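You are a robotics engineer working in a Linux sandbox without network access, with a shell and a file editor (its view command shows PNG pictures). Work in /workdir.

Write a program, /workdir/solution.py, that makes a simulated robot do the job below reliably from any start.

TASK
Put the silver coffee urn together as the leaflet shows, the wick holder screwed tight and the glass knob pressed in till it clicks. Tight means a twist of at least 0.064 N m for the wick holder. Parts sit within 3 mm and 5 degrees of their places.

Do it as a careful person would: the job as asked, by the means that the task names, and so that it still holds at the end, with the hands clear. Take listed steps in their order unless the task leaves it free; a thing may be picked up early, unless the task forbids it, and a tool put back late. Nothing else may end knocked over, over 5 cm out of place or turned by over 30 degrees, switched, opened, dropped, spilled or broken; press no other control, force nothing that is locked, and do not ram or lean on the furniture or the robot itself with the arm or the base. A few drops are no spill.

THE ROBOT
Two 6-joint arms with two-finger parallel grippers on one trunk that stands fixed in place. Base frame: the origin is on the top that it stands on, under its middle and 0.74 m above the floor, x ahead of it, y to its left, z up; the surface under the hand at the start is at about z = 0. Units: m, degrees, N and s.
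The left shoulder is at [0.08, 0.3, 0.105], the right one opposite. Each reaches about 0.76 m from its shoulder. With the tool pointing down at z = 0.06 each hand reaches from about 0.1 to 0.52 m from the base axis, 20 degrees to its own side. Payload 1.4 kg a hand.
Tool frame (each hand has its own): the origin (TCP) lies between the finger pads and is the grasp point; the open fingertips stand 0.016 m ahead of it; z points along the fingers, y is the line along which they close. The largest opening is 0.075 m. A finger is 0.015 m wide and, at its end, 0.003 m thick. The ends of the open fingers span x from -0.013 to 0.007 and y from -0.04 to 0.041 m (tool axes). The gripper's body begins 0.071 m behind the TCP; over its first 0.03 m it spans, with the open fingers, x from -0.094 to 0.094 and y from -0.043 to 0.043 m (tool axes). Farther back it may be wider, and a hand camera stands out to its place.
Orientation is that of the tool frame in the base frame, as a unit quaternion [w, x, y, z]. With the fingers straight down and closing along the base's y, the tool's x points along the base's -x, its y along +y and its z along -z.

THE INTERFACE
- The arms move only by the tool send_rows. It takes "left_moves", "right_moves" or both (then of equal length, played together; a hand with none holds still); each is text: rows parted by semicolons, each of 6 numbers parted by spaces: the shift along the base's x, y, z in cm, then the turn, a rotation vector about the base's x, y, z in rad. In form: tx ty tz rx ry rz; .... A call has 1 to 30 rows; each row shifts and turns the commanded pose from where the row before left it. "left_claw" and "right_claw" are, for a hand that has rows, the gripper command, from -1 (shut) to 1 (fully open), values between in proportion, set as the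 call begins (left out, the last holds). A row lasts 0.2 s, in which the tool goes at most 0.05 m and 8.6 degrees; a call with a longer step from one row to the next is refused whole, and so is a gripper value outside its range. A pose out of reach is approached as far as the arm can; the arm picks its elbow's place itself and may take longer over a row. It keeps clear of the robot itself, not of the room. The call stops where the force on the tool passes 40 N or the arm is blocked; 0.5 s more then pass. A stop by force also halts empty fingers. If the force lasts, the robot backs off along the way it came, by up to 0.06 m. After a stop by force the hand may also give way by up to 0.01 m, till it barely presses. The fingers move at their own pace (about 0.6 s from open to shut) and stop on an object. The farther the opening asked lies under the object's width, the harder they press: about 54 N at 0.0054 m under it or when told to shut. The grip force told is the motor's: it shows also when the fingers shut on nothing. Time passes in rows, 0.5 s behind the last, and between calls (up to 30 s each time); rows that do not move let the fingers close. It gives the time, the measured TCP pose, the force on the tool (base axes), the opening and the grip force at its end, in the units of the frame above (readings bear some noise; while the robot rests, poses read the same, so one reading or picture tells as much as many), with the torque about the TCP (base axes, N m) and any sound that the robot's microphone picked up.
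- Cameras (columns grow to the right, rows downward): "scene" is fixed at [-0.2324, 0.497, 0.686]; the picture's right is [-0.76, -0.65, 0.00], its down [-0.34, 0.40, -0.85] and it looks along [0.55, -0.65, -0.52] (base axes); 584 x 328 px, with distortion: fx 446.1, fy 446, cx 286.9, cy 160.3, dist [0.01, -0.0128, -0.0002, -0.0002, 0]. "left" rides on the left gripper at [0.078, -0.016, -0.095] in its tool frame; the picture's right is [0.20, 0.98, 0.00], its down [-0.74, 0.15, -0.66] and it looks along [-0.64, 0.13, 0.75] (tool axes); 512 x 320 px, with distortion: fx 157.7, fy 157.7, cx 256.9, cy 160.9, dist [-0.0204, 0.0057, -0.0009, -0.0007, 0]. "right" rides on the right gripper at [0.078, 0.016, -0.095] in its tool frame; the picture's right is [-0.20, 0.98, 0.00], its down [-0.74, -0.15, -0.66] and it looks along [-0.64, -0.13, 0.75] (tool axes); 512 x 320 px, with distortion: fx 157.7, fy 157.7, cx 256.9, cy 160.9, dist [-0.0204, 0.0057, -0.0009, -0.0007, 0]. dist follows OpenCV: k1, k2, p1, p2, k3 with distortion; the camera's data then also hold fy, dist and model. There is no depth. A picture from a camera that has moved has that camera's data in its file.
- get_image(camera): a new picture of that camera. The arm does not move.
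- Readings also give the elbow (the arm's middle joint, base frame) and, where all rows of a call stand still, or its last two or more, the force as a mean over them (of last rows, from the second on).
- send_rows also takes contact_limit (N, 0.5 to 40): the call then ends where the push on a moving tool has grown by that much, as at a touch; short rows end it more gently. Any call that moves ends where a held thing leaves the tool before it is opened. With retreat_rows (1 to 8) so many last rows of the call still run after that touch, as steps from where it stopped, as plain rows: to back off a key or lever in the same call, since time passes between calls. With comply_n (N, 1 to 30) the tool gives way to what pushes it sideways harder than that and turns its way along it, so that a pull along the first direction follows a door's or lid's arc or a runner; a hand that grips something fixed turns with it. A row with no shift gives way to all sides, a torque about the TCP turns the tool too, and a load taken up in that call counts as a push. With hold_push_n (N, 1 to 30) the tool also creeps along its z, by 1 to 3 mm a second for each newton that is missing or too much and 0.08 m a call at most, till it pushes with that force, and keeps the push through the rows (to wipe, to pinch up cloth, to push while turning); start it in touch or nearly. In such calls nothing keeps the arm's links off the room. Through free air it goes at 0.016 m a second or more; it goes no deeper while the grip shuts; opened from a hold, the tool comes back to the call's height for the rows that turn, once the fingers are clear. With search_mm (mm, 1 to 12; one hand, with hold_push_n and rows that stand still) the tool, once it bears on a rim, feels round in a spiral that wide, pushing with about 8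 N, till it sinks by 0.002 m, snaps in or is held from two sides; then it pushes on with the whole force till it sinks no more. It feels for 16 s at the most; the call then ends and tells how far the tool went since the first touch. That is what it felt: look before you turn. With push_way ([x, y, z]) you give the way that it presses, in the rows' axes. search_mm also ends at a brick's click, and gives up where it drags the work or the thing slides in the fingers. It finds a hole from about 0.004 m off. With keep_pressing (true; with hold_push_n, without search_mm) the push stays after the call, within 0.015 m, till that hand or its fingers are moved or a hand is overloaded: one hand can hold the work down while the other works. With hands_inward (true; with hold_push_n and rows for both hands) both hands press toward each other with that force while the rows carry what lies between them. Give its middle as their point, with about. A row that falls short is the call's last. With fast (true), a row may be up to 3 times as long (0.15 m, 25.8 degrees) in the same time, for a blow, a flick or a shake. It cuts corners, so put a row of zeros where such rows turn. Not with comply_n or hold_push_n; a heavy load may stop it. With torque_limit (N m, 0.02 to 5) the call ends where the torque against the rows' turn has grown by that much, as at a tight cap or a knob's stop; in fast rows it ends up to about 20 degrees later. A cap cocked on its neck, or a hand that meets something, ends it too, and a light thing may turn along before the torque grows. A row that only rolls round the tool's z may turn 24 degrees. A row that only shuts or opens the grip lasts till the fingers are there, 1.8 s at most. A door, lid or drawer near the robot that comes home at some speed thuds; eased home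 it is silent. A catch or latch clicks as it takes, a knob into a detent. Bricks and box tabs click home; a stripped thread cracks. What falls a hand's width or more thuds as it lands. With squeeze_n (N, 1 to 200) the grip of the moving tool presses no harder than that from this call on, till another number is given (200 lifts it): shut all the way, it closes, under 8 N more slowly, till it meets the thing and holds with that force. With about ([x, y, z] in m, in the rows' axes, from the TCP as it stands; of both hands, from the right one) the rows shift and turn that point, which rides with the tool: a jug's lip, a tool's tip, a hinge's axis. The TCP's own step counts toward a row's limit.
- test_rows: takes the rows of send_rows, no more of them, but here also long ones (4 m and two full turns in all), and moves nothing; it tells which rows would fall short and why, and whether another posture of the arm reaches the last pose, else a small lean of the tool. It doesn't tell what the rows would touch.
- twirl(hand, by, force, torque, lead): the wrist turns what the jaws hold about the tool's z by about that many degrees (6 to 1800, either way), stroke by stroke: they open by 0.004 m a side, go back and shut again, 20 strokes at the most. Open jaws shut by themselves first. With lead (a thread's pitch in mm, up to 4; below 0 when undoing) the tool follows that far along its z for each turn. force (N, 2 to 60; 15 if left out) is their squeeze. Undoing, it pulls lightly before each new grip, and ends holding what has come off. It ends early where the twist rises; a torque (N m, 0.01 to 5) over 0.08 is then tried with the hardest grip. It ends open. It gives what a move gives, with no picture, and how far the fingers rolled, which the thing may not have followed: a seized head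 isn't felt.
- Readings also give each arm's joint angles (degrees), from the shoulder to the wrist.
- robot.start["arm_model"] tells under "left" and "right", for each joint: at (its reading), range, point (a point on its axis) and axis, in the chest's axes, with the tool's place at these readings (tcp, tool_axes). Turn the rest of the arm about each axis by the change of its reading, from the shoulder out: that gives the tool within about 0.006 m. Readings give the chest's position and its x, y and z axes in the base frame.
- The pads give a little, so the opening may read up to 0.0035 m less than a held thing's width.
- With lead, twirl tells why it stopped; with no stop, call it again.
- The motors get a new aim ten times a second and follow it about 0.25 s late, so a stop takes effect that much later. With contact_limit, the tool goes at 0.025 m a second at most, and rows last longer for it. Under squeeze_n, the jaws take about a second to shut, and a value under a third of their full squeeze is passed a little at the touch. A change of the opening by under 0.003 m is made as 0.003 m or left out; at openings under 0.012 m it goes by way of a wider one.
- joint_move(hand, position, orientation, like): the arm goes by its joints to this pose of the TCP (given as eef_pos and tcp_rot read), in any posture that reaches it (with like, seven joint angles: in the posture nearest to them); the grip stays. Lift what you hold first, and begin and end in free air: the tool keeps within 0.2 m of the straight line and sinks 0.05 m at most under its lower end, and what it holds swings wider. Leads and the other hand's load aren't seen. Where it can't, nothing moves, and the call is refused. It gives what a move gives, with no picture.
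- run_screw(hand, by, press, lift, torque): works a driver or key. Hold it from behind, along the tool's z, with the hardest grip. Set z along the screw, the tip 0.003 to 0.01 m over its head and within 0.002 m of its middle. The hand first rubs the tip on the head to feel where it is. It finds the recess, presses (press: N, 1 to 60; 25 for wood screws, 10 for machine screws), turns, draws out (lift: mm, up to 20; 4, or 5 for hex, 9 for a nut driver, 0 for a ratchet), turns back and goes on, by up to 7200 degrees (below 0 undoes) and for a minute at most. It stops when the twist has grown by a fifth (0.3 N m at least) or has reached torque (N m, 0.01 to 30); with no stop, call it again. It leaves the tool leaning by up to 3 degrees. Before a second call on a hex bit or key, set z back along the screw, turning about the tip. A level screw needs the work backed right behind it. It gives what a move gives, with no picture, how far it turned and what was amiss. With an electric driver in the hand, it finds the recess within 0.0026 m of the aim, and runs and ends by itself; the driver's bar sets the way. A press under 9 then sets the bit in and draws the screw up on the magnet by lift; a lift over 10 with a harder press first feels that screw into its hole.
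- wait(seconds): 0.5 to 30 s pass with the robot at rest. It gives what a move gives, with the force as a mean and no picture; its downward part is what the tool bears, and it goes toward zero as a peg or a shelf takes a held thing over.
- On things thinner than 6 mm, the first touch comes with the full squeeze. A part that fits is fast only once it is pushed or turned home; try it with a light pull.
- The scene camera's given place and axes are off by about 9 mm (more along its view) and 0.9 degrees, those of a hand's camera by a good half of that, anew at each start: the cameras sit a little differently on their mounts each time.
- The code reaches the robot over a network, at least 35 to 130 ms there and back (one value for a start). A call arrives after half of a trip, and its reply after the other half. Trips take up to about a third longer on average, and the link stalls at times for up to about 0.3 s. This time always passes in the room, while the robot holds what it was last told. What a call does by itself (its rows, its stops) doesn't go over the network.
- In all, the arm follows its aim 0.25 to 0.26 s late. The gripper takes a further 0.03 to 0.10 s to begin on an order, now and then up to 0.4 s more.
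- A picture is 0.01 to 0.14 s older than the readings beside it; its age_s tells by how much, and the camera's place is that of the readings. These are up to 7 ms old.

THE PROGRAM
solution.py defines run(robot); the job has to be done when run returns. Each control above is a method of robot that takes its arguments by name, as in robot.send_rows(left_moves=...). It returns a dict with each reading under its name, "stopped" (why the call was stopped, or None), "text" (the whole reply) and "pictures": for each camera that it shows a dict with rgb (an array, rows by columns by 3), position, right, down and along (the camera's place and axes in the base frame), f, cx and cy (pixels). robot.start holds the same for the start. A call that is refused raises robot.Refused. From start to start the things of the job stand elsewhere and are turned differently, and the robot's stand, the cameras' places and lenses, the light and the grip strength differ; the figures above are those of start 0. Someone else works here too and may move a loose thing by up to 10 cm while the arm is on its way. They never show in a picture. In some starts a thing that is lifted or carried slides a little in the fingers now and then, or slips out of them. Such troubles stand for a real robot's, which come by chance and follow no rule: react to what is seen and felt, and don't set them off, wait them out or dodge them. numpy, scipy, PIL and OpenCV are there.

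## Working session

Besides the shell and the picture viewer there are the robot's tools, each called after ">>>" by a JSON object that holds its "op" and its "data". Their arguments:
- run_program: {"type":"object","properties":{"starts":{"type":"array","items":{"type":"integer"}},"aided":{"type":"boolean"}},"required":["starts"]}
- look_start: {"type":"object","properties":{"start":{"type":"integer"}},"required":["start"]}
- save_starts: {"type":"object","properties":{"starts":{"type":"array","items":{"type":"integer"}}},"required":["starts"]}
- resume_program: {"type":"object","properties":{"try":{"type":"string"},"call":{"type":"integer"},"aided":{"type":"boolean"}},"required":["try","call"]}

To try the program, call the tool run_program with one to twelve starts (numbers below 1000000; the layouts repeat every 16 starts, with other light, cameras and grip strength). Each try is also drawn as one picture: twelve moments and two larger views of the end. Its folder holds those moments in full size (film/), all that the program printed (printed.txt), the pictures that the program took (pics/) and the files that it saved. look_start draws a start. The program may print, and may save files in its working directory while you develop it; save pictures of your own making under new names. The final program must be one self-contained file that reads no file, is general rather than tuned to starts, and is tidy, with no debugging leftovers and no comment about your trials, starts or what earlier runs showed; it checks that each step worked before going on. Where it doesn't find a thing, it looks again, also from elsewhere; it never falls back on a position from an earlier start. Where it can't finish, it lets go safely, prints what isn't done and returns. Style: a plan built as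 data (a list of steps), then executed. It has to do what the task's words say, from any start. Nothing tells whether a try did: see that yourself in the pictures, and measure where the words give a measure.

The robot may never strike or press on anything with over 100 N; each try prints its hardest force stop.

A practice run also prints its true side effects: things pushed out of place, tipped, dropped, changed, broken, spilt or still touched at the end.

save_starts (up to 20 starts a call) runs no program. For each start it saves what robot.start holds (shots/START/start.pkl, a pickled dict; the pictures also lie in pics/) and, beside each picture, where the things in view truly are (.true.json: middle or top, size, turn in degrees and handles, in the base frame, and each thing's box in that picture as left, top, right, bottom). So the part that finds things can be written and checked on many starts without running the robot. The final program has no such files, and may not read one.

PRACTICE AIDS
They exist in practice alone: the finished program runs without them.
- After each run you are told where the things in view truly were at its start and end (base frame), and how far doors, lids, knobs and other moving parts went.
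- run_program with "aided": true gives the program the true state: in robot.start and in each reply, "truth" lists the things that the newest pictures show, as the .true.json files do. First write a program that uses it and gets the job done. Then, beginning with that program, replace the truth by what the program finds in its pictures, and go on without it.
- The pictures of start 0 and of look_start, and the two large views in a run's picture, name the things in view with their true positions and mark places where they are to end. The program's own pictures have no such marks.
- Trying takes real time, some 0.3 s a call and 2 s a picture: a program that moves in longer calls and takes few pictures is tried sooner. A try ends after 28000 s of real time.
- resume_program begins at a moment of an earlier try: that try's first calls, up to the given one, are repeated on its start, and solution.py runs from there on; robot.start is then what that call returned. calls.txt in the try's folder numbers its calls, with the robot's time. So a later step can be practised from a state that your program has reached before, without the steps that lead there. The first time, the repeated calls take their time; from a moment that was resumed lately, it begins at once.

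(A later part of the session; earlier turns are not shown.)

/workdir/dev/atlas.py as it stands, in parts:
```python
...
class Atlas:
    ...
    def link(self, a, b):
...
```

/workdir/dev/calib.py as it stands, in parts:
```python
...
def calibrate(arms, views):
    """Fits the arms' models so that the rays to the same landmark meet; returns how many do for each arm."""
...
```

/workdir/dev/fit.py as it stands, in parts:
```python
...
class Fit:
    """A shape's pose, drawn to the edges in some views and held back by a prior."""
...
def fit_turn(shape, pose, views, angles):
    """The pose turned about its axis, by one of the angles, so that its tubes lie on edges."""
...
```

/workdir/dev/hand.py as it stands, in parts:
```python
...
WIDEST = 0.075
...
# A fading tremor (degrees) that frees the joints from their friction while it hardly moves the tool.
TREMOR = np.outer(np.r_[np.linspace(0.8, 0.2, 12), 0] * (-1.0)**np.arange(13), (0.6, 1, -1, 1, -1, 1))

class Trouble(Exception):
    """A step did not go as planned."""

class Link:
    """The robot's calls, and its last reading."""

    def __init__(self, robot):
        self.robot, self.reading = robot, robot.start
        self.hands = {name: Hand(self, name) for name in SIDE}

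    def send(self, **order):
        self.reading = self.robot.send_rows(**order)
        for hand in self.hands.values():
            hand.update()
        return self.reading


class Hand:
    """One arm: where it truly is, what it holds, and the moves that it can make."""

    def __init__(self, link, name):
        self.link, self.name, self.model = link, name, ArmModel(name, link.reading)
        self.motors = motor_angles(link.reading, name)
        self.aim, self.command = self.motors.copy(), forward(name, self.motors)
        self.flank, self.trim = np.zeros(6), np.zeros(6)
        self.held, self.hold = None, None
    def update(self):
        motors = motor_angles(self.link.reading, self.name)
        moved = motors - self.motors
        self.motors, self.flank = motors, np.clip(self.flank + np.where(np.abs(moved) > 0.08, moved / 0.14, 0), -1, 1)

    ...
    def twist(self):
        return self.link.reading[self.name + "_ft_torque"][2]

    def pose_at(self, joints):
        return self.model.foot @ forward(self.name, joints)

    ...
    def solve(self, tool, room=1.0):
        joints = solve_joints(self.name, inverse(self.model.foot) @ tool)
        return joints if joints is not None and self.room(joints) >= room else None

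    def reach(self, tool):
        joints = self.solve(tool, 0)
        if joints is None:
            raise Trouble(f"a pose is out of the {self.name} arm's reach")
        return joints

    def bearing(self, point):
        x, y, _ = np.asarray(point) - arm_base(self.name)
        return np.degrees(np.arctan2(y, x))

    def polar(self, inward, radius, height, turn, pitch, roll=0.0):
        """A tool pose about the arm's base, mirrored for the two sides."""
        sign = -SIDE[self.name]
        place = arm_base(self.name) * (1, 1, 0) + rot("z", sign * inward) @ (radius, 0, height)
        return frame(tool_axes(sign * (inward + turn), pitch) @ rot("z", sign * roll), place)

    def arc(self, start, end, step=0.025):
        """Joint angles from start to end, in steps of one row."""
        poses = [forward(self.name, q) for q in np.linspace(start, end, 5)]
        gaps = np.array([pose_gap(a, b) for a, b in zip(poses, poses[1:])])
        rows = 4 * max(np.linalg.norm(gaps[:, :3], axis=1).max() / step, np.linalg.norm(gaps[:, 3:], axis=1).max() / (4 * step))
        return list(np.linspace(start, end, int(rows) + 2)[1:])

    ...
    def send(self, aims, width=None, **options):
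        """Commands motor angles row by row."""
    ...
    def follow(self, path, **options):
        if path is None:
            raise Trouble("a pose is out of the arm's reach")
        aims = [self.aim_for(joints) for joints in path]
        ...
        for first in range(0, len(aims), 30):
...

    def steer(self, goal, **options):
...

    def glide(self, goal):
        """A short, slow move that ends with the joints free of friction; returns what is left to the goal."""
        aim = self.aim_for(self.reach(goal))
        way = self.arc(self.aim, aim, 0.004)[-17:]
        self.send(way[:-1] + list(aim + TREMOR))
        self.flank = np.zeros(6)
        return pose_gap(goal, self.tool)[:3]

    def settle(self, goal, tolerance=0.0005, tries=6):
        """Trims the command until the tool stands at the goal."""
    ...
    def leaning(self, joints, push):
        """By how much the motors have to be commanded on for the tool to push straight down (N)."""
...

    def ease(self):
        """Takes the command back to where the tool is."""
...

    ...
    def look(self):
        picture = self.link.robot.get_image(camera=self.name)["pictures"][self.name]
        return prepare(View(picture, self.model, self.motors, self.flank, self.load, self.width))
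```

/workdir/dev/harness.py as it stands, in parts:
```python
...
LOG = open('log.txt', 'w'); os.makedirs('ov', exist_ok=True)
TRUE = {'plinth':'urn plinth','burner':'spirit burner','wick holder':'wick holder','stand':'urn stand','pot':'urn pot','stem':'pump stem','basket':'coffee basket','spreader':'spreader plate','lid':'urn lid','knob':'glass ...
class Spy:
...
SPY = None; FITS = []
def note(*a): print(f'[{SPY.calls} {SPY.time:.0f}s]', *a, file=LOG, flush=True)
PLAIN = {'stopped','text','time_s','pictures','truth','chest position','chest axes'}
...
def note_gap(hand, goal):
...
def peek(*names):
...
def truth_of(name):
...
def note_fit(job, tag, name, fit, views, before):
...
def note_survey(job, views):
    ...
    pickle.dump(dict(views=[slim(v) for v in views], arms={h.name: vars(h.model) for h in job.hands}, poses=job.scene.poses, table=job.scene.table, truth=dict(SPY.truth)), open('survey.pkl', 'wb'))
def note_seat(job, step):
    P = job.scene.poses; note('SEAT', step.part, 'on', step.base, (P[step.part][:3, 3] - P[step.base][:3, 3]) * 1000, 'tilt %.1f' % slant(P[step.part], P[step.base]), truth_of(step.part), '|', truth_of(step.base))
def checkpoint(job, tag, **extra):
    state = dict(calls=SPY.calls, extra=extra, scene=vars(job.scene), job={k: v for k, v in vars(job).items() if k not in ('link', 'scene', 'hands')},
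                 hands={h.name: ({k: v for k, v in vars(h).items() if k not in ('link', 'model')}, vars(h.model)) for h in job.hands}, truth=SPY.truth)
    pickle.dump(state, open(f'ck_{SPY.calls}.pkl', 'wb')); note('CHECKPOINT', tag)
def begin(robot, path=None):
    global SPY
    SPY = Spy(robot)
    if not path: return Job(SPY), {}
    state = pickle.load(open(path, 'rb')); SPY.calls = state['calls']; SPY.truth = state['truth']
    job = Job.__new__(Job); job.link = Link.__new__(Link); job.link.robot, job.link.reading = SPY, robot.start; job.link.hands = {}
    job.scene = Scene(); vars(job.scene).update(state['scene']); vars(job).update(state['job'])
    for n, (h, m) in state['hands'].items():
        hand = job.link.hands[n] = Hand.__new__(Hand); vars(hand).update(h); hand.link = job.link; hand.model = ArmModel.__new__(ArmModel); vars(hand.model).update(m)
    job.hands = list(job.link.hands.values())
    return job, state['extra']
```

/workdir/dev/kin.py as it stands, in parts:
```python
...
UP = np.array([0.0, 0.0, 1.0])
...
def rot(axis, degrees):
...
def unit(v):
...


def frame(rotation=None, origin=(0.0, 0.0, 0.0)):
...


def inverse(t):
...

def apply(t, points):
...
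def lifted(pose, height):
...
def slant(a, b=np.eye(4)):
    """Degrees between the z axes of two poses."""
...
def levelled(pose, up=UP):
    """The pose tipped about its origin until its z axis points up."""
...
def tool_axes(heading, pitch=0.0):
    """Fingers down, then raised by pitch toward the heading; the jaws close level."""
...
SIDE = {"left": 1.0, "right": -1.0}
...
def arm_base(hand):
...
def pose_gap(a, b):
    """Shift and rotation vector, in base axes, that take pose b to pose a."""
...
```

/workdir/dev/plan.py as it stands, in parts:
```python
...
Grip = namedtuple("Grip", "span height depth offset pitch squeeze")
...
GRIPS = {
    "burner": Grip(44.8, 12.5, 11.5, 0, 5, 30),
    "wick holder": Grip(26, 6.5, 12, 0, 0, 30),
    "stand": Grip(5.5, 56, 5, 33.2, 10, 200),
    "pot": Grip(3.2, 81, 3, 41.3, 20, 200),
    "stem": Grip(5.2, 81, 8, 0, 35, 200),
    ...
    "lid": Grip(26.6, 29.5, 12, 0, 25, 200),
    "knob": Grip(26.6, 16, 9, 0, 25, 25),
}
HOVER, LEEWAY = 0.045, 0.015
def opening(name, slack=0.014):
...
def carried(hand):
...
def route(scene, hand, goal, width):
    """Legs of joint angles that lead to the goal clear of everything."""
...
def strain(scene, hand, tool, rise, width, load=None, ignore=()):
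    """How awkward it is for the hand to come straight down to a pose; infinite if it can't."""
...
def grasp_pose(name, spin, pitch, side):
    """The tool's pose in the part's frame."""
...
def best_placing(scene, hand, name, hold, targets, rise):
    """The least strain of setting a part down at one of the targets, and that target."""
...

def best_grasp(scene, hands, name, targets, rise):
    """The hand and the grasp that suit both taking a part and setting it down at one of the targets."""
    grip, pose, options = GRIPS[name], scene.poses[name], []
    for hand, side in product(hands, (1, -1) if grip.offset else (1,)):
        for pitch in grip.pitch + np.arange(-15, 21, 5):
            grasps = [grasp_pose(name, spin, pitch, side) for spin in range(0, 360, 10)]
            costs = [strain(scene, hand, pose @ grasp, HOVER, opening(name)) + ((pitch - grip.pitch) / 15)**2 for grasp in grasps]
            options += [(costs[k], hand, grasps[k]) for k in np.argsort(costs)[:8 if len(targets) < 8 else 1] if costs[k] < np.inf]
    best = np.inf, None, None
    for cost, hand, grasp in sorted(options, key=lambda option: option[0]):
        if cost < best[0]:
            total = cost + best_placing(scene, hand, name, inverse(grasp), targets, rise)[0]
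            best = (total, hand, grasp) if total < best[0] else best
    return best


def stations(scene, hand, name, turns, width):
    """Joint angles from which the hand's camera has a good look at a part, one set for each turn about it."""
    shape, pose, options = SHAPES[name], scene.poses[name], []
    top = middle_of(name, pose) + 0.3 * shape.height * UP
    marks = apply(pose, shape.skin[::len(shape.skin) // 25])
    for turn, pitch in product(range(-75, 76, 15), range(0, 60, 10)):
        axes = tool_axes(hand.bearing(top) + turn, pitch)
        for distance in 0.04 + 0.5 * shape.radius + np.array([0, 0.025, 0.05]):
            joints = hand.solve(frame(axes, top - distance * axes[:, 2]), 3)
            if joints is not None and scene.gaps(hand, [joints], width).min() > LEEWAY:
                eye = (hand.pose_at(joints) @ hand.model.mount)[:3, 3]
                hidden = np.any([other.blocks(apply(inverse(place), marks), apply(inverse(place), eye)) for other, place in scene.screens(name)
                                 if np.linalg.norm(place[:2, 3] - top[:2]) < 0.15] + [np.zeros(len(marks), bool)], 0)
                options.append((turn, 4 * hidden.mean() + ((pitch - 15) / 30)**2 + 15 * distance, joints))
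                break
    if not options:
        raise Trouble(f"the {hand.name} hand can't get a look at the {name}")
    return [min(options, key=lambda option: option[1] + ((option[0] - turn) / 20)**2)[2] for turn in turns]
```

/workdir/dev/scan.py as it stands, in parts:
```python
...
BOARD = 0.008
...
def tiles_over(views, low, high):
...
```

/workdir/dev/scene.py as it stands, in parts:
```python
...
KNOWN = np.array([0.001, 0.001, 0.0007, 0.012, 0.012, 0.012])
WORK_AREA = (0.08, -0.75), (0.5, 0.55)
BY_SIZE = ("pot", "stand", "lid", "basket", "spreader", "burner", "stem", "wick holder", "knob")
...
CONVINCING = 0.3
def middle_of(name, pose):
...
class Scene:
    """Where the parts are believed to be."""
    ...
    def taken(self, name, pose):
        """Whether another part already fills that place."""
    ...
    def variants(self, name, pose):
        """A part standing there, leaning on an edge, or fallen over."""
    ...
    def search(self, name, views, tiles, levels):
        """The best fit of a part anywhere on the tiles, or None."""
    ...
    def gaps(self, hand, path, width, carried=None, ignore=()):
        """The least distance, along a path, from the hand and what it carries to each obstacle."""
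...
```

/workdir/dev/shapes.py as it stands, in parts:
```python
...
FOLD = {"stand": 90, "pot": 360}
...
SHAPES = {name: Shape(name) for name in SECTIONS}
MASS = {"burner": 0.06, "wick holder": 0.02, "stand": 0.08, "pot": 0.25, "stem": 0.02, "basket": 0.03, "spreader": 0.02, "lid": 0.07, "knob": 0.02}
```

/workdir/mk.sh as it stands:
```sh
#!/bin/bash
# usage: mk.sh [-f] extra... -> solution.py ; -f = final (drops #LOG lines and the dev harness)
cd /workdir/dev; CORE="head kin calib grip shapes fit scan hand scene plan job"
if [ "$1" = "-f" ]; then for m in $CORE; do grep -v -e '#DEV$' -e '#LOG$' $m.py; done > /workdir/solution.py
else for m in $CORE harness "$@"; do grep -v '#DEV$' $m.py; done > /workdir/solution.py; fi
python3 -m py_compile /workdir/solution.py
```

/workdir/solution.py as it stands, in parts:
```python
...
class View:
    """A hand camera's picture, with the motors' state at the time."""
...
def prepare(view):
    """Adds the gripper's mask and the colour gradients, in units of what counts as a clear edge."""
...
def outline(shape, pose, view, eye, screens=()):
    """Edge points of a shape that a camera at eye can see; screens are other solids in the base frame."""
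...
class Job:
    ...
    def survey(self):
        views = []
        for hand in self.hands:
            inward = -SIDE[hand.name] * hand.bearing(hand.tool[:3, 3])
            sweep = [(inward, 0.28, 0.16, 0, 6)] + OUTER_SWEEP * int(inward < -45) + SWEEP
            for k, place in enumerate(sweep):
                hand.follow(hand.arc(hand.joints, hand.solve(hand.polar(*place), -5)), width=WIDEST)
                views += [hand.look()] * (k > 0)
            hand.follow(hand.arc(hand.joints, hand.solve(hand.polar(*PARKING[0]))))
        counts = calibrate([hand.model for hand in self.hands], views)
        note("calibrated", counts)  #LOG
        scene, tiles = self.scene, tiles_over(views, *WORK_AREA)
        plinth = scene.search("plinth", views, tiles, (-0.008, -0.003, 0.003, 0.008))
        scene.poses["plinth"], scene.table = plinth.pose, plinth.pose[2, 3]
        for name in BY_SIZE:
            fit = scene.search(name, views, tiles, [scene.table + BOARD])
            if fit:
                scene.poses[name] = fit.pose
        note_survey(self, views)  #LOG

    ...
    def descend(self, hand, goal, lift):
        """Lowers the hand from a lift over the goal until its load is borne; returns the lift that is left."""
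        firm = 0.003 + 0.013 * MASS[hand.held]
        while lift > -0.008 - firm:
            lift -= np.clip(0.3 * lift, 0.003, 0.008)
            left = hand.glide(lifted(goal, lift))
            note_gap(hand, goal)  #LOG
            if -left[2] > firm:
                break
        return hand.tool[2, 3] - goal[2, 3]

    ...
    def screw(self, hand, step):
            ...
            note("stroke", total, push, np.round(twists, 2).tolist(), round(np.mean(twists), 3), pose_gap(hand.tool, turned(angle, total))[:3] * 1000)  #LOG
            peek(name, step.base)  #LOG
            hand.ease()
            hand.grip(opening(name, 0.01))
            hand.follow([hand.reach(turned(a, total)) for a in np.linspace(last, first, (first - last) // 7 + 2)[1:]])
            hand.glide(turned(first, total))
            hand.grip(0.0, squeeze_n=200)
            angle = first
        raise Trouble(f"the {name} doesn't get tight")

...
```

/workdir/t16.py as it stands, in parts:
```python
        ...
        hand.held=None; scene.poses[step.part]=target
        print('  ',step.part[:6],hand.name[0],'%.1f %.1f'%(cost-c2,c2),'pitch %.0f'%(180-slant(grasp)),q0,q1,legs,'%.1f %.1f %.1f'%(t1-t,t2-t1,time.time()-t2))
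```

View /workdir/v/a.png

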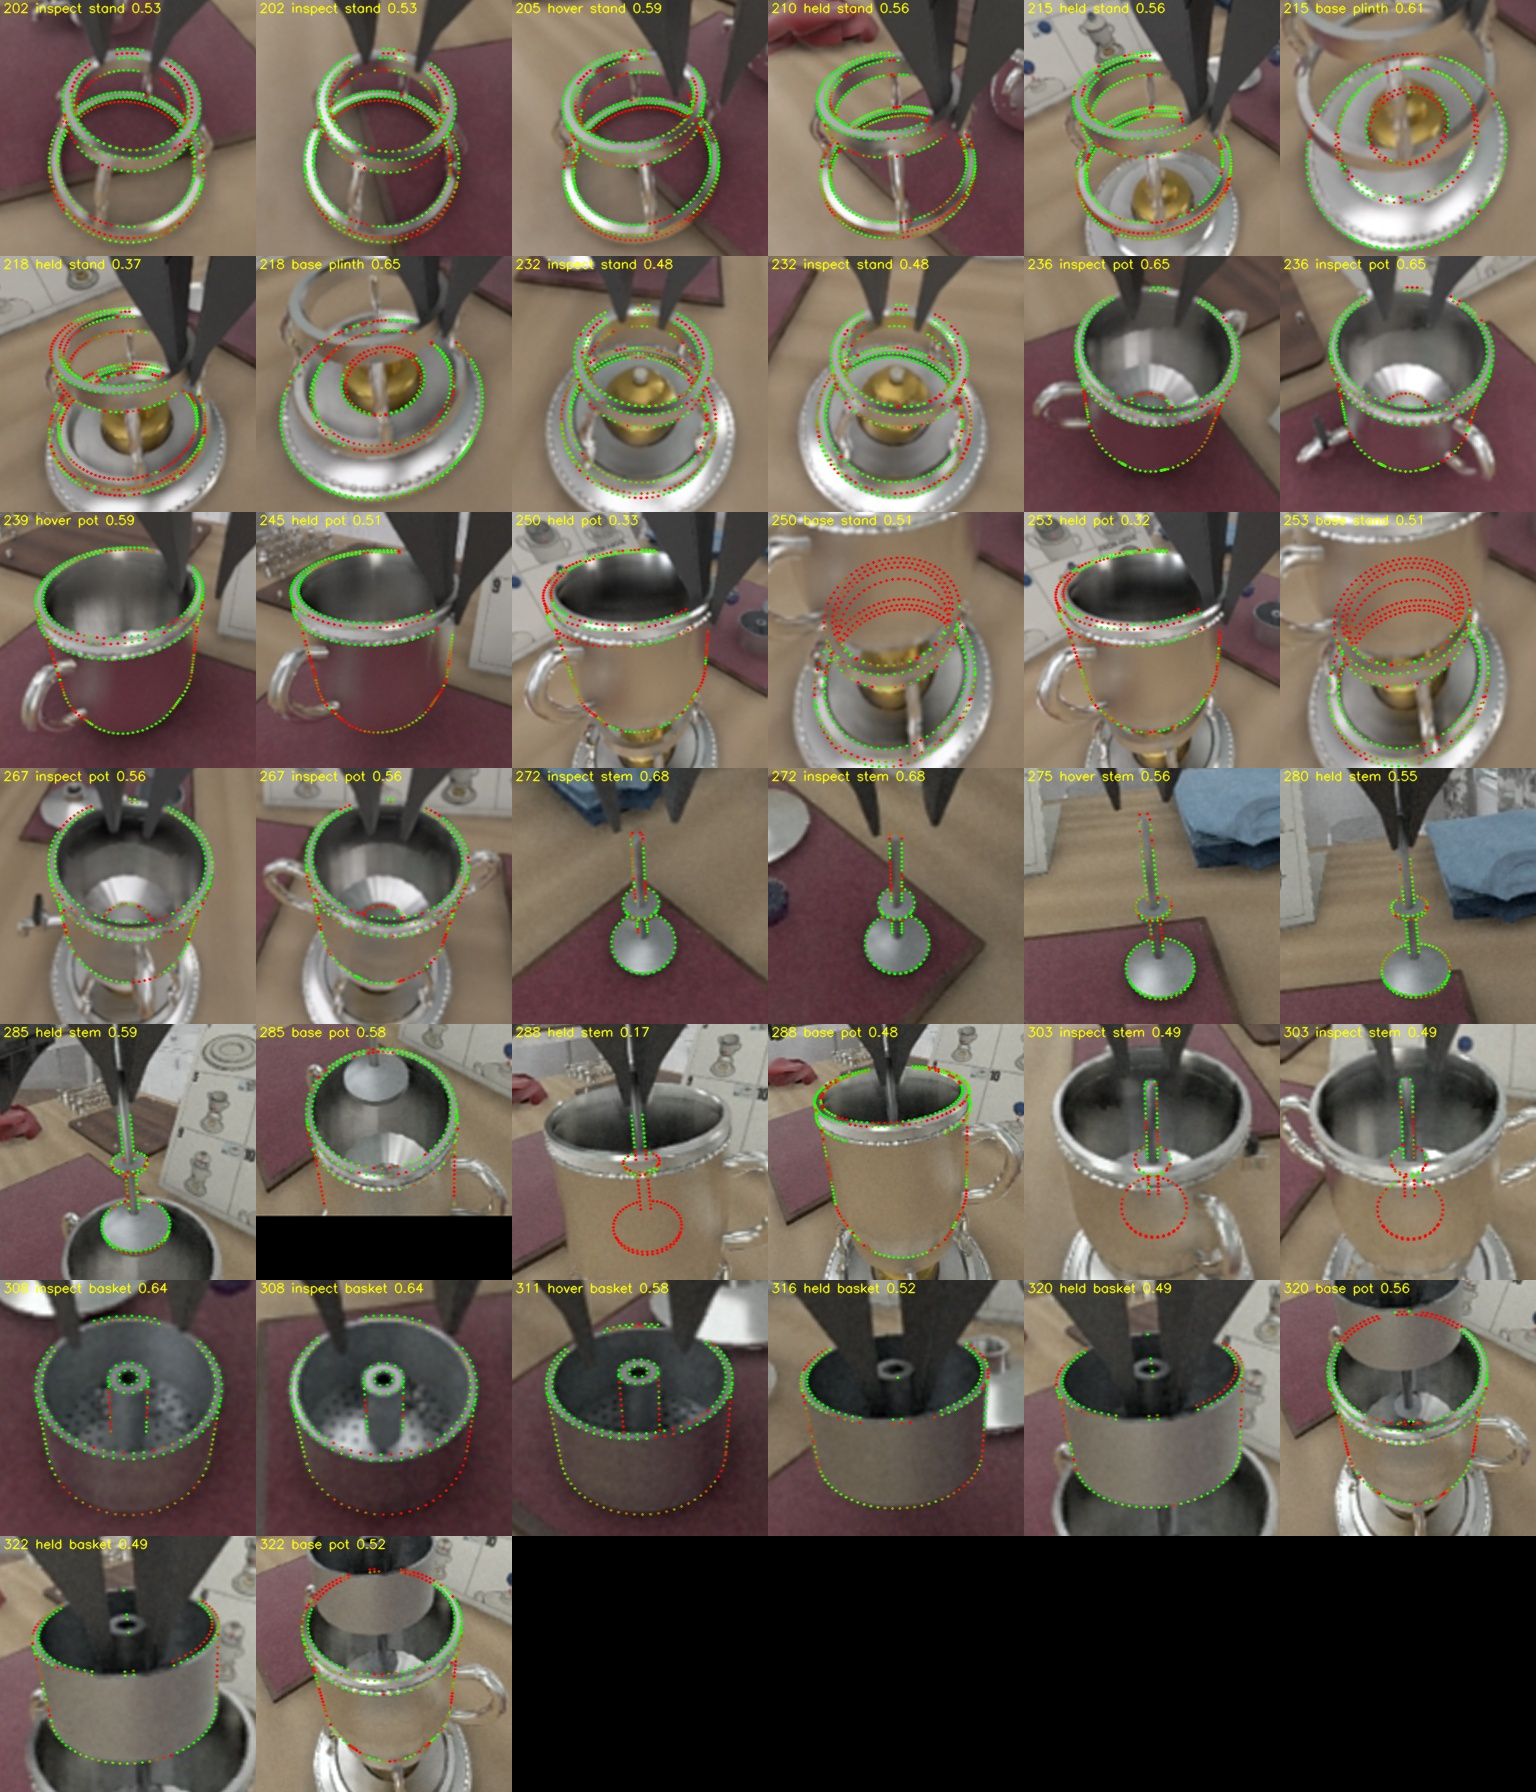

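```bash
cd /workdir && cp dev/job.py dev/job0.py && cat > dev/job.py <<'E'
from plan import *  #DEV

# ------------------------------------------------------------------ the job
PLAN = [
    ("place", "burner"),
    ("place", "wick holder"),
    ("screw", "wick holder"),
    ("place", "stand"),
    ("place", "pot"),
    ("place", "stem"),
    ("place", "basket"),
    ("place", "spreader"),
    ("place", "lid"),
    ("place", "knob"),
    ("press", "knob"),
]
Seat = namedtuple("Seat", "base height entry clear")
# The part that gives a seat its place. Then, in mm: the seat's height over that part's foot, the lift from the seat
# at which the close fit begins, and the lift at which the part is free to move sideways.
SEATS = {
    "burner": Seat("plinth", 8, 6, 6),
    "wick holder": Seat("burner", 25.3, 5, 5),
    "stand": Seat("plinth", 8, 6, 44),
    "pot": Seat("stand", 55.7, 5, 5),
    "stem": Seat("pot", 5.5, 9, 83),
    "basket": Seat("pot", 45.5, 49, 49),
    "spreader": Seat("pot", 77.8, 17, 17),
    "lid": Seat("pot", 82.7, 5, 12),
    "knob": Seat("lid", 28, 5, 5),
}
THREAD, PITCH, TIGHT, ROLL_FRICTION = 720, 0.002, 0.064, 0.065
PROBES = [np.zeros(3)] + [radius * rot("z", angle)[0] for radius, count in ((0.0014, 6), (0.0027, 8)) for angle in np.arange(count) * 360 / count]
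# Tool poses about an arm's base: degrees inward, radius, height, then turn, pitch and roll of the tool.
SWEEP = [(0, 0.30, 0.155, 0, 6), (-20, 0.29, 0.16, 20, 8), (-25, 0.20, 0.165, 10, 3), (0, 0.18, 0.165, 0, 3), (25, 0.18, 0.165, 0, 3),
         (50, 0.19, 0.165, -5, 3), (55, 0.29, 0.16, -15, 8), (28, 0.30, 0.16, 0, 8), (28, 0.30, 0.20, -25, 25), (50, 0.32, 0.22, -45, 35, 10),
         (55, 0.26, 0.26, -35, 42, -20), (30, 0.24, 0.28, -10, 42, -25), (5, 0.23, 0.25, 25, 35, -10), (-15, 0.26, 0.22, 40, 35, 15),
         (-5, 0.32, 0.2, 25, 50, 30), (10, 0.31, 0.28, 0, 55, 10), (35, 0.34, 0.2, -15, 55, -15), (20, 0.26, 0.18, 10, 25, 20)]
OUTER_SWEEP = [(-65, 0.29, 0.16, 20, 8), (-45, 0.2, 0.165, 0, 3), (-40, 0.29, 0.16, -10, 8)]
PARKING = [(-20, 0.2, 0.17, 0, 5), (-45, 0.22, 0.17, 0, 5), (45, 0.22, 0.17, 0, 5), (-60, 0.22, 0.17, 0, 5)]
IN_HAND = np.array([0.001, 0.001, 0.001, 0.03, 0.04, 0.03])
ATTEMPTS = 6


class Job:
    def __init__(self, robot):
        self.link, self.scene = Link(robot), Scene()
        self.hands, self.built = list(self.link.hands.values()), ["plinth"]
        self.last_seen, self.spots = {}, []

    # -- getting about

    def go(self, hand, joints, width=None):
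        for stop in route(self.scene, hand, joints, max(width or 0, hand.width)):
            hand.follow(hand.arc(hand.joints, stop), width=width)

    def move(self, hand, goal):
        """Straight to a pose, the last of the way slowly."""
        gap = pose_gap(hand.tool, goal)[:3]
        if np.linalg.norm(gap) > 0.03:
            hand.steer(frame(None, 0.01 * unit(gap)) @ goal)
        return hand.glide(goal)

    def park(self, hand):
        for place in PARKING:
            joints = hand.solve(hand.polar(*place))
            if joints is not None and self.scene.gaps(hand, [joints], hand.width).min() > 0.04:
                if np.abs(joints - hand.joints).max() > 2:
                    self.go(hand, joints)
                return

    def engage(self, hand):
        """Leaves the room to one hand."""
        for other in self.hands:
            if other is not hand:
                self.park(other)

    def hands_by_distance(self, point):
        return sorted(self.hands, key=lambda hand: np.linalg.norm(point - arm_base(hand.name)))

    def back_off(self, hand):
        """Straight up until the hand and its load are clear, or as far as the arm can."""
        start, goal = hand.tool, None
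        for height in np.arange(0.02, 0.13, 0.005):
            joints = hand.solve(lifted(start, height))
            if joints is None:
                break
            goal = lifted(start, height)
            if self.scene.gaps(hand, [joints], hand.width, carried(hand)).min() > LEEWAY:
                break
        if goal is not None:
            hand.steer(goal)

    # -- looking

    def survey(self):
        views = []
        for hand in self.hands:
            inward = -SIDE[hand.name] * hand.bearing(hand.tool[:3, 3])
            sweep = [(inward, 0.28, 0.16, 0, 6)] + OUTER_SWEEP * int(inward < -45) + SWEEP
            for k, place in enumerate(sweep):
                hand.follow(hand.arc(hand.joints, hand.solve(hand.polar(*place), -5)), width=WIDEST)
                if k > 0:
                    views.append(hand.look())
            hand.follow(hand.arc(hand.joints, hand.solve(hand.polar(*PARKING[0]))))
        counts = calibrate([hand.model for hand in self.hands], views)
        note("calibrated", counts)  #LOG
        scene, tiles = self.scene, tiles_over(views, *WORK_AREA)
        plinth = scene.search("plinth", views, tiles, (-0.008, -0.003, 0.003, 0.008))
        if not plinth:
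            raise Trouble("the plinth is not to be seen")
        scene.poses["plinth"], scene.table = plinth.pose, plinth.pose[2, 3]
        for name in BY_SIZE:
            fit = scene.search(name, views, tiles, [scene.table + BOARD])
            if fit:
                scene.poses[name] = fit.pose
        self.spots = [pose[:3, 3] for name, pose in scene.poses.items() if name != "plinth" and slant(pose) < 4]
        note_survey(self, views)  #LOG

    def search_round(self, name, views, point, reach):
        tiles = tiles_over(views, point[:2] - reach, point[:2] + reach)
        return self.scene.search(name, views, tiles, [self.scene.table + BOARD * level for level in (0, 1)])

    def find(self, name):
        """Looks for a lost part, from near the place where it was last seen and then from everywhere."""
        point, views = self.last_seen.get(name, self.scene.poses["plinth"][:3, 3]), []
        for hand in self.hands_by_distance(point):
            self.engage(hand)
            stops = [hand.solve(hand.polar(*place)) for place in SWEEP + OUTER_SWEEP[1:]]
            stops = [q for q in stops if q is not None and self.scene.gaps(hand, [q], WIDEST).min() > 0.03]
            stops.sort(key=lambda q: np.linalg.norm(hand.pose_at(q)[:3, 3] - point))
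            for k, joints in enumerate(stops, 1):
                self.go(hand, joints, WIDEST)
                views.append(hand.look())
                if k in (4, 9, len(stops)):
                    fit = self.search_round(name, views, point, 0.1 + 0.02 * len(views))
                    if fit:
                        self.scene.poses[name] = fit.pose
                        return
        raise Trouble(f"the {name} is not to be seen")

    def lose(self, name):
        self.last_seen[name] = self.scene.poses.pop(name)[:3, 3]

    def close_views(self, hand, name):
        views, width = [], opening(name)
        for joints in sorted(stations(self.scene, hand, name, (-40, 40), width), key=lambda q: np.linalg.norm(q - hand.joints)):
            self.go(hand, joints, width)
            views.append(hand.look())
        return views

    def measure(self, name, views):
        """Fits a part near where it is believed to be; tells how well it fits."""
        pose = self.scene.poses[name]
        fit = self.scene.fit(name, self.scene.variants(name, pose), views)
        if name in FOLD:
            fit.pose = fit_turn(SHAPES[name], fit.pose, views, range(0, FOLD[name], 3))
        note_fit(self, "inspect", name, fit, views, pose)  #LOG
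        if fit.score > CONVINCING:
            self.scene.poses[name] = fit.pose
        return fit.score

    def locate(self, name, hand=None):
        """Takes a close look at a part, wherever it has got to; returns the hand that did."""
        for _ in range(3):
            if name not in self.scene.poses:
                self.find(name)
            before = middle_of(name, self.scene.poses[name])
            looker = hand or self.hands_by_distance(before)[0]
            self.engage(looker)
            views = self.close_views(looker, name)
            score = self.measure(name, views)
            other = self.search_round(name, views, before, 0.11) if score < 0.45 else None
            if other and other.score > score + 0.03:
                self.scene.poses[name] = other.pose
            elif score <= CONVINCING:
                self.lose(name)
                continue
            if np.linalg.norm(middle_of(name, self.scene.poses[name]) - before) < 0.015:
                return looker
        raise Trouble(f"the {name} can't be made out")

    def check_hold(self, hand, view):
        """Sees how the part now lies in the fingers."""
        name = hand.held
        if not hand.holds(name):
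            raise Trouble(f"the {name} has slipped out")
        pad = frame(None, (0, 0, GRIPS[name].depth / 1000))
        slides = [np.eye(4)] + [pad @ frame(rot("y", angle), (0, 0, way)) @ inverse(pad)
                                for angle, way in ((0, 0.002), (0, 0.004), (0, 0.007), (-4, 0), (4, 0), (-9, 0), (9, 0), (-16, 0), (16, 0))]
        screens = self.scene.screens(name)
        fits = [Fit(SHAPES[name], slide @ hand.hold, [view], IN_HAND, screens, held=True) for slide in slides]
        fit = max(fits, key=lambda fit: fit.score - 0.04 * (fit is not fits[0]))
        note_fit(self, "held", name, fit, [view], hand.hold)  #LOG
        if fit.score > 0.25:
            hand.hold = fit.pose

    def resight(self, hand, view):
        """Corrects the place of the urn from a picture taken with the next part in hand."""
        scene, base = self.scene, SEATS[hand.held].base
        screens = scene.screens(base) + [(SHAPES[hand.held], view.tool @ hand.hold)]
        fit = Fit(SHAPES[base], scene.poses[base], [view], KNOWN, screens)
        note_fit(self, "base", base, fit, [view], scene.poses[base])  #LOG
        if fit.score < 0.25:
            raise Trouble(f"the {base} is not where it was")
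        self.shift_urn(middle_of(base, fit.pose) - middle_of(base, scene.poses[base]))

    def shift_urn(self, shift):
        for name in self.built:
            self.scene.poses[name] = frame(None, shift) @ self.scene.poses[name]

    # -- handling

    def targets(self, name):
        """The poses, turned about the urn's axis, in which a part is home."""
        seat = SEATS[name]
        entry = self.scene.poses[seat.base] @ frame(None, (seat.height + seat.entry) / 1000 * UP)
        home = lifted(levelled(entry), -seat.entry / 1000)
        return [home @ frame(rot("z", turn)) for turn in range(0, 360, 90 if name == "pot" else 10)]

    def free_spots(self, name):
        """Upright poses on the places where parts have stood."""
        poses = [frame(None, spot) for spot in self.spots]
        return [pose @ frame(rot("z", turn)) for pose in poses if not self.scene.taken(name, pose) for turn in range(0, 360, 30)]

    def close_on(self, hand, name, grasp):
        scene = self.scene
        self.go(hand, hand.reach(lifted(scene.poses[name] @ grasp, HOVER)), opening(name))
        hand.glide(lifted(scene.poses[name] @ grasp, 0.02))
        view = hand.look()
        fit = Fit(SHAPES[name], scene.poses[name], [view], KNOWN, scene.screens(name))
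        note_fit(self, "hover", name, fit, [view], scene.poses[name])  #LOG
        if fit.score < 0.25:
            raise Trouble(f"the {name} is not where it was")
        scene.poses[name] = fit.pose
        hand.settle(fit.pose @ grasp, 0.0008, 3)
        hand.grip(0.0, squeeze_n=GRIPS[name].squeeze)
        if not hand.holds(name):
            raise Trouble(f"the fingers have missed the {name}")

    def take(self, hand, name, grasp):
        note("grasp", name, hand.name, hand.solve(self.scene.poses[name] @ grasp), "pitch %.0f" % (180 - slant(grasp)))  #LOG
        self.close_on(hand, name, grasp)
        hand.held, hand.hold = name, inverse(hand.tool) @ self.scene.poses.pop(name)
        hand.hold[1, 3] = inverse(grasp)[1, 3]
        self.back_off(hand)
        self.check_hold(hand, hand.look())

    def carry(self, hand, targets, rise):
        """Brings the held part over the most convenient of the targets, and returns that one."""
        cost, target = best_placing(self.scene, hand, hand.held, hand.hold, targets, rise)
        if cost == np.inf:
            raise Trouble(f"the {hand.name} hand can't set the {hand.held} down")
        note("placing", hand.held, round(cost, 2), hand.solve(target @ inverse(hand.hold)))  #LOG
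        self.go(hand, hand.reach(lifted(target, rise) @ inverse(hand.hold)))
        return target

    def descend(self, hand, goal, lift, entry=0.0):
        """Lowers the hand from a lift over the goal until its load is borne; returns the lift that is left."""
        firm = 0.0035 + 0.013 * MASS.get(hand.held, 0)
        while lift > -0.012 - firm:
            lift -= 0.005 if lift > entry - 0.004 or lift < 0.004 else min(0.014, lift + 0.001)
            borne = -hand.glide(lifted(goal, lift))[2] > firm
            note_gap(hand, goal)  #LOG
            if borne:
                break
        return hand.tool[2, 3] - goal[2, 3]

    def insert(self, hand, target):
        """Lowers the held part into its seat, and feels round for the seat if the part stands on a rim."""
        name = hand.held
        entry = SEATS[name].entry / 1000
        for offset in PROBES:
            goal = frame(None, offset) @ target @ inverse(hand.hold)
            hand.settle(lifted(goal, entry + 0.003), 0.0005)
            note_gap(hand, goal)  #LOG
            left = self.descend(hand, goal, entry + 0.003, entry)
            note("LEFT", name, offset * 1000, round(left * 1000, 1))  #LOG
            if left < min(0.55 * entry, 0.005):
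                return
            self.move(hand, lifted(goal, entry + 0.003))
        raise Trouble(f"the {name} doesn't go into its seat")

    def let_go(self, hand):
        name = hand.held
        hand.ease()
        self.scene.poses[name], hand.held, hand.trim = hand.tool @ hand.hold, None, np.zeros(6)
        hand.grip(opening(name, 0.009))
        self.back_off(hand)

    def set_aside(self, hand, targets):
        goal = self.carry(hand, targets, 0.025) @ inverse(hand.hold)
        hand.glide(lifted(goal, 0.006))
        self.descend(hand, goal, 0.006)
        self.let_go(hand)

    def seated(self, name):
        seat, pose = SEATS[name], self.scene.poses[name]
        home = self.scene.poses[seat.base] @ frame(None, seat.height / 1000 * UP)
        gap = middle_of(name, pose) - middle_of(name, home)
        note_seat(self, name, seat.base, gap, slant(pose, home))  #LOG
        return np.linalg.norm(gap[:2]) < 0.004 and gap[2] < 0.0035 and slant(pose, home) < 3 + 0.1 / SHAPES[name].radius

    # -- the steps

    def place(self, name):
        scene, seat = self.scene, SEATS[name]
        rise = seat.clear / 1000 + 0.015
        hand = self.locate(name)
        if not self.seated(name):
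            grasp = best_grasp(scene, hand, name, self.targets(name), rise)
            if grasp is None:
                self.stand_up(hand, name)
                return self.place(name)
            self.take(hand, name, grasp)
            target = self.carry(hand, self.targets(name), rise)
            for lift in sorted({rise, seat.entry / 1000 + 0.006}, reverse=True)[-1 - (seat.clear > 20):]:
                self.move(hand, lifted(target, lift) @ inverse(hand.hold))
                view = hand.look()
                self.check_hold(hand, view)
                self.resight(hand, view)
                target[:3, 3] = self.targets(name)[0][:3, 3]
            checkpoint(self, name + " brought", target=target)  #LOG
            self.insert(hand, target)
            self.let_go(hand)
            views = self.close_views(hand, name)
            if self.measure(name, views) <= CONVINCING or not self.seated(name):
                raise Trouble(f"the {name} doesn't sit right")
        self.built.append(name)

    def stand_up(self, hand, name):
        """Sets a part down where and how it is easier to take."""
        scene, spots = self.scene, self.free_spots(name)
        pose = scene.poses[name]
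        as_it_lies = [spot @ frame(pose[:3, :3], (0, 0, pose[2, 3] - apply(pose, SHAPES[name].skin)[:, 2].min())) for spot in spots]
        outward = [pose for pose in as_it_lies if unit(pose[:2, 2]) @ unit((pose[:3, 3] - arm_base(hand.name))[:2]) > 0.9]
        for targets in (spots, outward):
            grasp = best_grasp(scene, hand, name, targets, 0.025) if targets else None
            if grasp is not None:
                self.take(hand, name, grasp)
                return self.set_aside(hand, targets)
        raise Trouble(f"there is no way to take the {name}")

    def screw(self, name):
        """Turns the part on, stroke by stroke. A push gives the loose burner the friction to take the twist."""
        scene = self.scene
        hand = self.hands_by_distance(scene.poses[name][:3, 3])[0]
        axis = frame(rot("z", hand.bearing(scene.poses[name][:3, 3])), self.targets(name)[0][:3, 3])
        total = self.turned = getattr(self, "turned", 0)

        def tool(angle, total):
            return lifted(axis, -PITCH * min(total, THREAD) / 360) @ grasp_pose(name, angle, 0, 1)

        free = [strain(scene, hand, tool(angle, THREAD), 0.03, opening(name, 0.01), ignore=self.built) < np.inf for angle in range(-80, 81, 10)]
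        first, last = 10 * ((free[8:] + [False]).index(False) - 1), -10 * ((free[8::-1] + [False]).index(False) - 1)
        if first - last < 60:
            raise Trouble(f"the {hand.name} hand has no room to turn the {name}")
        self.engage(hand)
        self.go(hand, hand.reach(lifted(tool(first, total), 0.03)), opening(name, 0.01))
        while total < THREAD + 900:
            hand.settle(tool(first, total), 0.001, 3)
            hand.grip(0.0, squeeze_n=200)
            if not hand.holds(name):
                raise Trouble(f"the fingers have missed the {name}")
            push = 6 if total < THREAD - 150 else 16 + max(total - THREAD - 200, 0) / 60
            offset, twists = hand.motors - hand.reach(tool(first, total)), []
            hand.send([hand.motors + hand.leaning(hand.motors, push * share) for share in (0.25, 0.5, 0.75, 1)])
            stride = 20 if push > 6 else first - last
            for angle in range(first, last, -stride):
                turn = min(stride, angle - last)
                path = [hand.reach(tool(angle - a, total + a)) + offset for a in np.linspace(0, turn, turn // 6 + 2)[1:]]
                hand.send([motors + hand.leaning(motors, push) for motors in path])
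                total = self.turned = total + turn
                twists.append(hand.twist - ROLL_FRICTION)
                tight = len(twists) >= 4 and np.median(twists[-4:]) > 2 * TIGHT
                if tight:
                    break
            note("stroke", total, push, np.round(twists, 2).tolist(), pose_gap(hand.tool, tool(last, total))[:3] * 1000)  #LOG
            peek(name, "burner")  #LOG
            hand.ease()
            hand.grip(opening(name, 0.01))
            if tight:
                print(f"the {name} is tight: {np.median(twists[-4:]):.2f} N m after {total} degrees")
                scene.poses[name] = lifted(axis, -PITCH * THREAD / 360)
                return self.back_off(hand)
            hand.follow([hand.reach(tool(a, total)) for a in np.linspace(last, first, (first - last) // 7 + 2)[1:]])
        raise Trouble(f"the {name} doesn't get tight")

    def press(self, name):
        """Pushes on the part's top with shut fingers, ever harder, until it clicks."""
        scene = self.scene
        top = apply(self.targets(name)[0], SHAPES[name].height * UP)
        options = [(strain(scene, hand, tool, 0.025, 0.0, ignore=[name]) + (pitch / 20)**2, hand, tool)
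                   for hand in self.hands_by_distance(self.last_hand.tool[:3, 3])[:1] for pitch in range(10, 55, 5)
                   for tool in [frame(tool_axes(hand.bearing(top), pitch), top) @ frame(None, -FINGERTIP)]]
        cost, hand, goal = min(options, key=lambda option: option[0])
        if cost == np.inf:
            raise Trouble(f"no hand can press the {name}")
        self.go(hand, hand.reach(lifted(goal, 0.025)), 0.0)
        hand.settle(lifted(goal, 0.005), 0.0007)
        left = self.descend(hand, goal, 0.005)
        note("TOUCH", round(left * 1000, 1), hand.joints, 180 - slant(goal))  #LOG
        if abs(left) > 0.005:
            raise Trouble(f"the fingers have missed the {name}")
        motors = hand.motors.copy()
        for push in range(4, 38, 3):
            hand.send([motors + hand.leaning(motors, push - less) for less in (1.5, 0)])
            note("N", push); note_gap(hand, goal)  #LOG
            if self.link.heard("snap", "click"):
                print(f"the {name} has clicked in at about {push} N")
                break
        else:
            raise Trouble(f"the {name} doesn't click")
        hand.ease()
        self.back_off(hand)
        peek(name, "lid")  #LOG

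    def recover(self):
        """Frees the hands after a trouble; what one still holds is set down."""
        for hand in self.hands:
            if hand.held and not hand.holds(hand.held):
                self.last_seen[hand.held], hand.held = (hand.tool @ hand.hold)[:3, 3], None
            if self.scene.gaps(hand, [hand.joints], hand.width, carried(hand)).min() < LEEWAY:
                hand.ease()
                if not hand.held and hand.width > 0.002:
                    hand.grip(hand.width + 0.008)
                self.back_off(hand)
            if hand.held:
                self.set_aside(hand, self.free_spots(hand.held))

    def perform(self, action, name):
        for attempt in range(ATTEMPTS):
            try:
                if attempt:
                    self.recover()
                return getattr(self, action)(name)
            except Trouble as trouble:
                print(f"{action} {name}: {trouble}")
                note("TROUBLE", action, name, trouble); peek(name); checkpoint(self, "trouble")  #LOG
        raise Trouble(f"{ATTEMPTS} attempts have failed")
E
python3 - <<'E'
s=open('/workdir/dev/job.py').read()
s=s.replace('''                   for hand in self.hands_by_distance(self.last_hand.tool[:3, 3])[:1] for pitch''','''                   for hand in [min(self.hands, key=lambda hand: np.linalg.norm(hand.tool[:3, 3] - top))] for pitch''')
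s=s.replace('''        total = self.turned = getattr(self, "turned", 0)
''','''        total = self.turned
''').replace("self.last_seen, self.spots = {}, []","self.last_seen, self.spots, self.turned = {}, [], 0")
s=s.replace("ATTEMPTS = 6\n","FINGERTIP = np.array([0.004, 0.0, 0.016])\nATTEMPTS = 6\n")
open('/workdir/dev/job.py','w').write(s)

s=open('/workdir/dev/hand.py').read()
s=s.replace('''        return self.reading

''','''        return self.reading

    def heard(self, *sounds):
        return any(sound in str(self.reading.get("heard", "")) for sound in sounds)

''',1)
s=s.replace('''    def pose_at(self''','''    def holds(self, name):
        span = GRIPS[name].span / 1000
        return max(span - 0.0045, span / 2) < self.width < span + 0.004

    def pose_at(self''')
s=s.replace("TREMOR = np.outer(np.r_[np.linspace(0.8, 0.2, 12), 0] * (-1.0)**np.arange(13)","TREMOR = np.outer(np.r_[np.linspace(0.8, 0.2, 10), 0] * (-1.0)**np.arange(11)")
s=s.replace("way = self.arc(self.aim, aim, 0.004)[-17:]","way = self.arc(self.aim, aim, 0.005)[-19:]")
open('/workdir/dev/hand.py','w').write(s)

s=open('/workdir/dev/plan.py').read()
a=s.index('def best_grasp'); b=s.index('def stations')
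s=s[:a]+'''def best_grasp(scene, hand, name, targets, rise):
    """The grasp that suits both taking a part and setting it down at one of the targets, or None."""
    grip, pose, options = GRIPS[name], scene.poses[name], []
    if slant(pose) < 35:
        pitches, spins = grip.pitch + np.arange(-15, 21, 5), np.arange(0, 360, 10)
    else:
        lowest = np.degrees(np.arctan2(-pose[2, 1], -pose[2, 0]))
        pitches, spins = np.arange(-60, 101, 10), lowest + np.array([0, 180])
    for side, pitch in product((1, -1) if grip.offset else (1,), pitches):
        grasps = [grasp_pose(name, spin, pitch, side) for spin in spins]
        costs = [strain(scene, hand, pose @ grasp, HOVER, opening(name)) + np.log1p(((pitch - grip.pitch) / 15)**2) for grasp in grasps]
        options += [(costs[k], grasps[k]) for k in np.argsort(costs)[:8 if len(targets) < 8 else 1] if costs[k] < np.inf]
    best = np.inf, None
    for cost, grasp in sorted(options, key=lambda option: option[0]):
        if cost < best[0]:
            total = cost + best_placing(scene, hand, name, inverse(grasp), targets, rise)[0]
            best = (total, grasp) if total < best[0] else best
    return best[1]


'''+s[b:]
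s=s.replace('"knob": Grip(26.6, 16, 9, 0, 25, 25)','"knob": Grip(26.6, 15, 11, 0, 25, 30)')
open('/workdir/dev/plan.py','w').write(s)

s=open('/workdir/dev/shapes.py').read()
s=s.replace('MASS = {"burner": 0.06, "wick holder": 0.02, "stand": 0.08, "pot": 0.25, "stem": 0.02, "basket": 0.03, "spreader": 0.02, "lid": 0.07, "knob": 0.02}','MASS = {"burner": 0.08, "wick holder": 0.02, "stand": 0.16, "pot": 0.52, "stem": 0.03, "basket": 0.05, "spreader": 0.02, "lid": 0.12, "knob": 0.02}')
open('/workdir/dev/shapes.py','w').write(s)

s=open('/workdir/dev/harness.py').read()
a=s.index('def note_seat'); b=s.index('def checkpoint')
s=s[:a]+'''def note_seat(job, name, base, gap, tilt):
    if np.linalg.norm(gap) < 0.03: note('SEAT', name, gap * 1000, 'tilt %.1f' % tilt, truth_of(name), '|', truth_of(base))
'''+s[b:]
open('/workdir/dev/harness.py','w').write(s)
E
cat > dev/x1.py <<'E'
def run(robot):
    job, _ = begin(robot)
    try:
        job.survey(); checkpoint(job, 'survey')
        for action, name in PLAN:
            job.perform(action, name); checkpoint(job, action + ' ' + name)
        for hand in job.hands: job.park(hand)
        note('DONE')
    except Exception: note(traceback.format_exc()[-1200:])
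E
grep -n "droop\|def load" -A2 dev/hand.py | head -20
```

```text
48:    def load(self):
49-        return (MASS[self.held], apply(self.hold, SHAPES[self.held].middle)) if self.held else NO_LOAD
50-
--
121:        droop = (torques - gravity_torques(self.name, joints, NO_LOAD)) / STIFFNESS
122:        return joints - self.model.bend(torques, 0) - droop + self.trim
123-
124-    def send(self, aims, width=None, **options):
```

```bash
cd /workdir && python3 - <<'E'
s=open('dev/shapes.py').read()
s=s.replace('"burner": 0.08, "wick holder": 0.02, "stand": 0.16, "pot": 0.52, "stem": 0.03, "basket": 0.05, "spreader": 0.02, "lid": 0.12,','"burner": 0.06, "wick holder": 0.01, "stand": 0.13, "pot": 0.32, "stem": 0.03, "basket": 0.05, "spreader": 0.02, "lid": 0.085,')
open('dev/shapes.py','w').write(s)

s=open('dev/hand.py').read()
a=s.index('class Link'); b=s.index('class Hand')
s=s[:a]+'''class Link:
    """The robot's calls, its last reading and the sounds that it has heard."""

    def __init__(self, robot):
        self.robot, self.reading, self.sounds = robot, robot.start, ""
        self.hands = {name: Hand(self, name) for name in SIDE}

    def send(self, **order):
        self.reading = self.listen(self.robot.send_rows(**order))
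        for hand in self.hands.values():
            hand.update()
        return self.reading

    def picture(self, camera):
        return self.listen(self.robot.get_image(camera=camera))["pictures"][camera]

    def listen(self, reply):
        self.sounds += f" {reply.get('heard', '')}"
        return reply


'''+s[b:]
s=s.replace('''        picture = self.link.robot.get_image(camera=self.name)["pictures"][self.name]
        return prepare(View(picture, self.model''','''        return prepare(View(self.link.picture(self.name), self.model''')
open('dev/hand.py','w').write(s)

s=open('dev/job.py').read()
s=s.replace("firm = 0.0035 + 0.013 * MASS.get(hand.held, 0)","firm = 0.003 + 0.02 * MASS.get(hand.held, 0)")
s=s.replace('''        screens = self.scene.screens(name)
        fits = [Fit(SHAPES[name], slide''','''        screens, eye = self.scene.screens(name), hand.model.mount
        if len(outline(SHAPES[name], hand.hold, view, eye, screens)[0]) < 0.6 * len(outline(SHAPES[name], hand.hold, view, eye)[0]):
            return
        fits = [Fit(SHAPES[name], slide''')
a=s.index('    def place(self'); b=s.index('    def stand_up')
s=s[:a]+'''    def fetch(self, name, rise):
        """Takes a part so that it can be put in; returns the hand, or None if the part is home already."""
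        for _ in range(3):
            hand = self.locate(name)
            if self.seated(name):
                return None
            grasp = best_grasp(self.scene, hand, name, self.targets(name), rise)
            if grasp is not None:
                self.take(hand, name, grasp)
                return hand
            self.stand_up(hand, name)
        raise Trouble(f"the {name} can't be taken the right way")

    def place(self, name):
        rise, entry = SEATS[name].clear / 1000 + 0.015, SEATS[name].entry / 1000
        hand = self.fetch(name, rise)
        if hand:
            target = self.carry(hand, self.targets(name), rise)
            self.resight(hand, target)
            self.move(hand, lifted(target, entry + 0.004) @ inverse(hand.hold))
            self.resight(hand, target)
            checkpoint(self, name + " brought", target=target)  #LOG
            self.insert(hand, target)
            self.let_go(hand)
            views = self.close_views(hand, name)
            if self.measure(name, views) <= CONVINCING or not self.seated(name):
                raise Trouble(f"the {name} doesn't sit right")
        self.built.append(name)

'''+s[b:]
s=s.replace('''    def resight(self, hand, view):
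        """Corrects the place of the urn from a picture taken with the next part in hand."""
        scene, base = self.scene, SEATS[hand.held].base
''','''    def resight(self, hand, target):
        """Corrects the hold, the place of the urn and so the target, from a picture taken with the next part in hand."""
        scene, base, view = self.scene, SEATS[hand.held].base, hand.look()
        self.check_hold(hand, view)
''')
s=s.replace('''middle_of(base, scene.poses[base]))

''','''middle_of(base, scene.poses[base]))
        target[:3, 3] = self.targets(hand.held)[0][:3, 3]

''')
s=s.replace('''            if self.link.heard("snap", "click"):''','''            if "snap" in self.link.sounds or "click" in self.link.sounds:''')
s=s.replace('''        hand.hold[1, 3] = inverse(grasp)[1, 3]
''','''        hand.hold[1, 3], self.link.sounds = inverse(grasp)[1, 3], ""
''')
open('dev/job.py','w').write(s)
s=open('dev/harness.py').read()
s=s.replace("job.link.hands = {}","job.link.hands = {}; job.link.sounds = ''")
s=s.replace("print(f'[{SPY.calls} {SPY.time:.0f}s]', *a, file=LOG, flush=True)","print(f'[{SPY.calls} {SPY.time:.0f}s]', ' '.join(' '.join(map(str, a)).split(' ')).replace('   ', ' ').replace('  ', ' '), file=LOG, flush=True)")
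open('dev/harness.py','w').write(s)
E
./mk.sh x1; python3 -m pyflakes solution.py 2>&1 | head
```

```text
python3.13: No module named pyflakes
```

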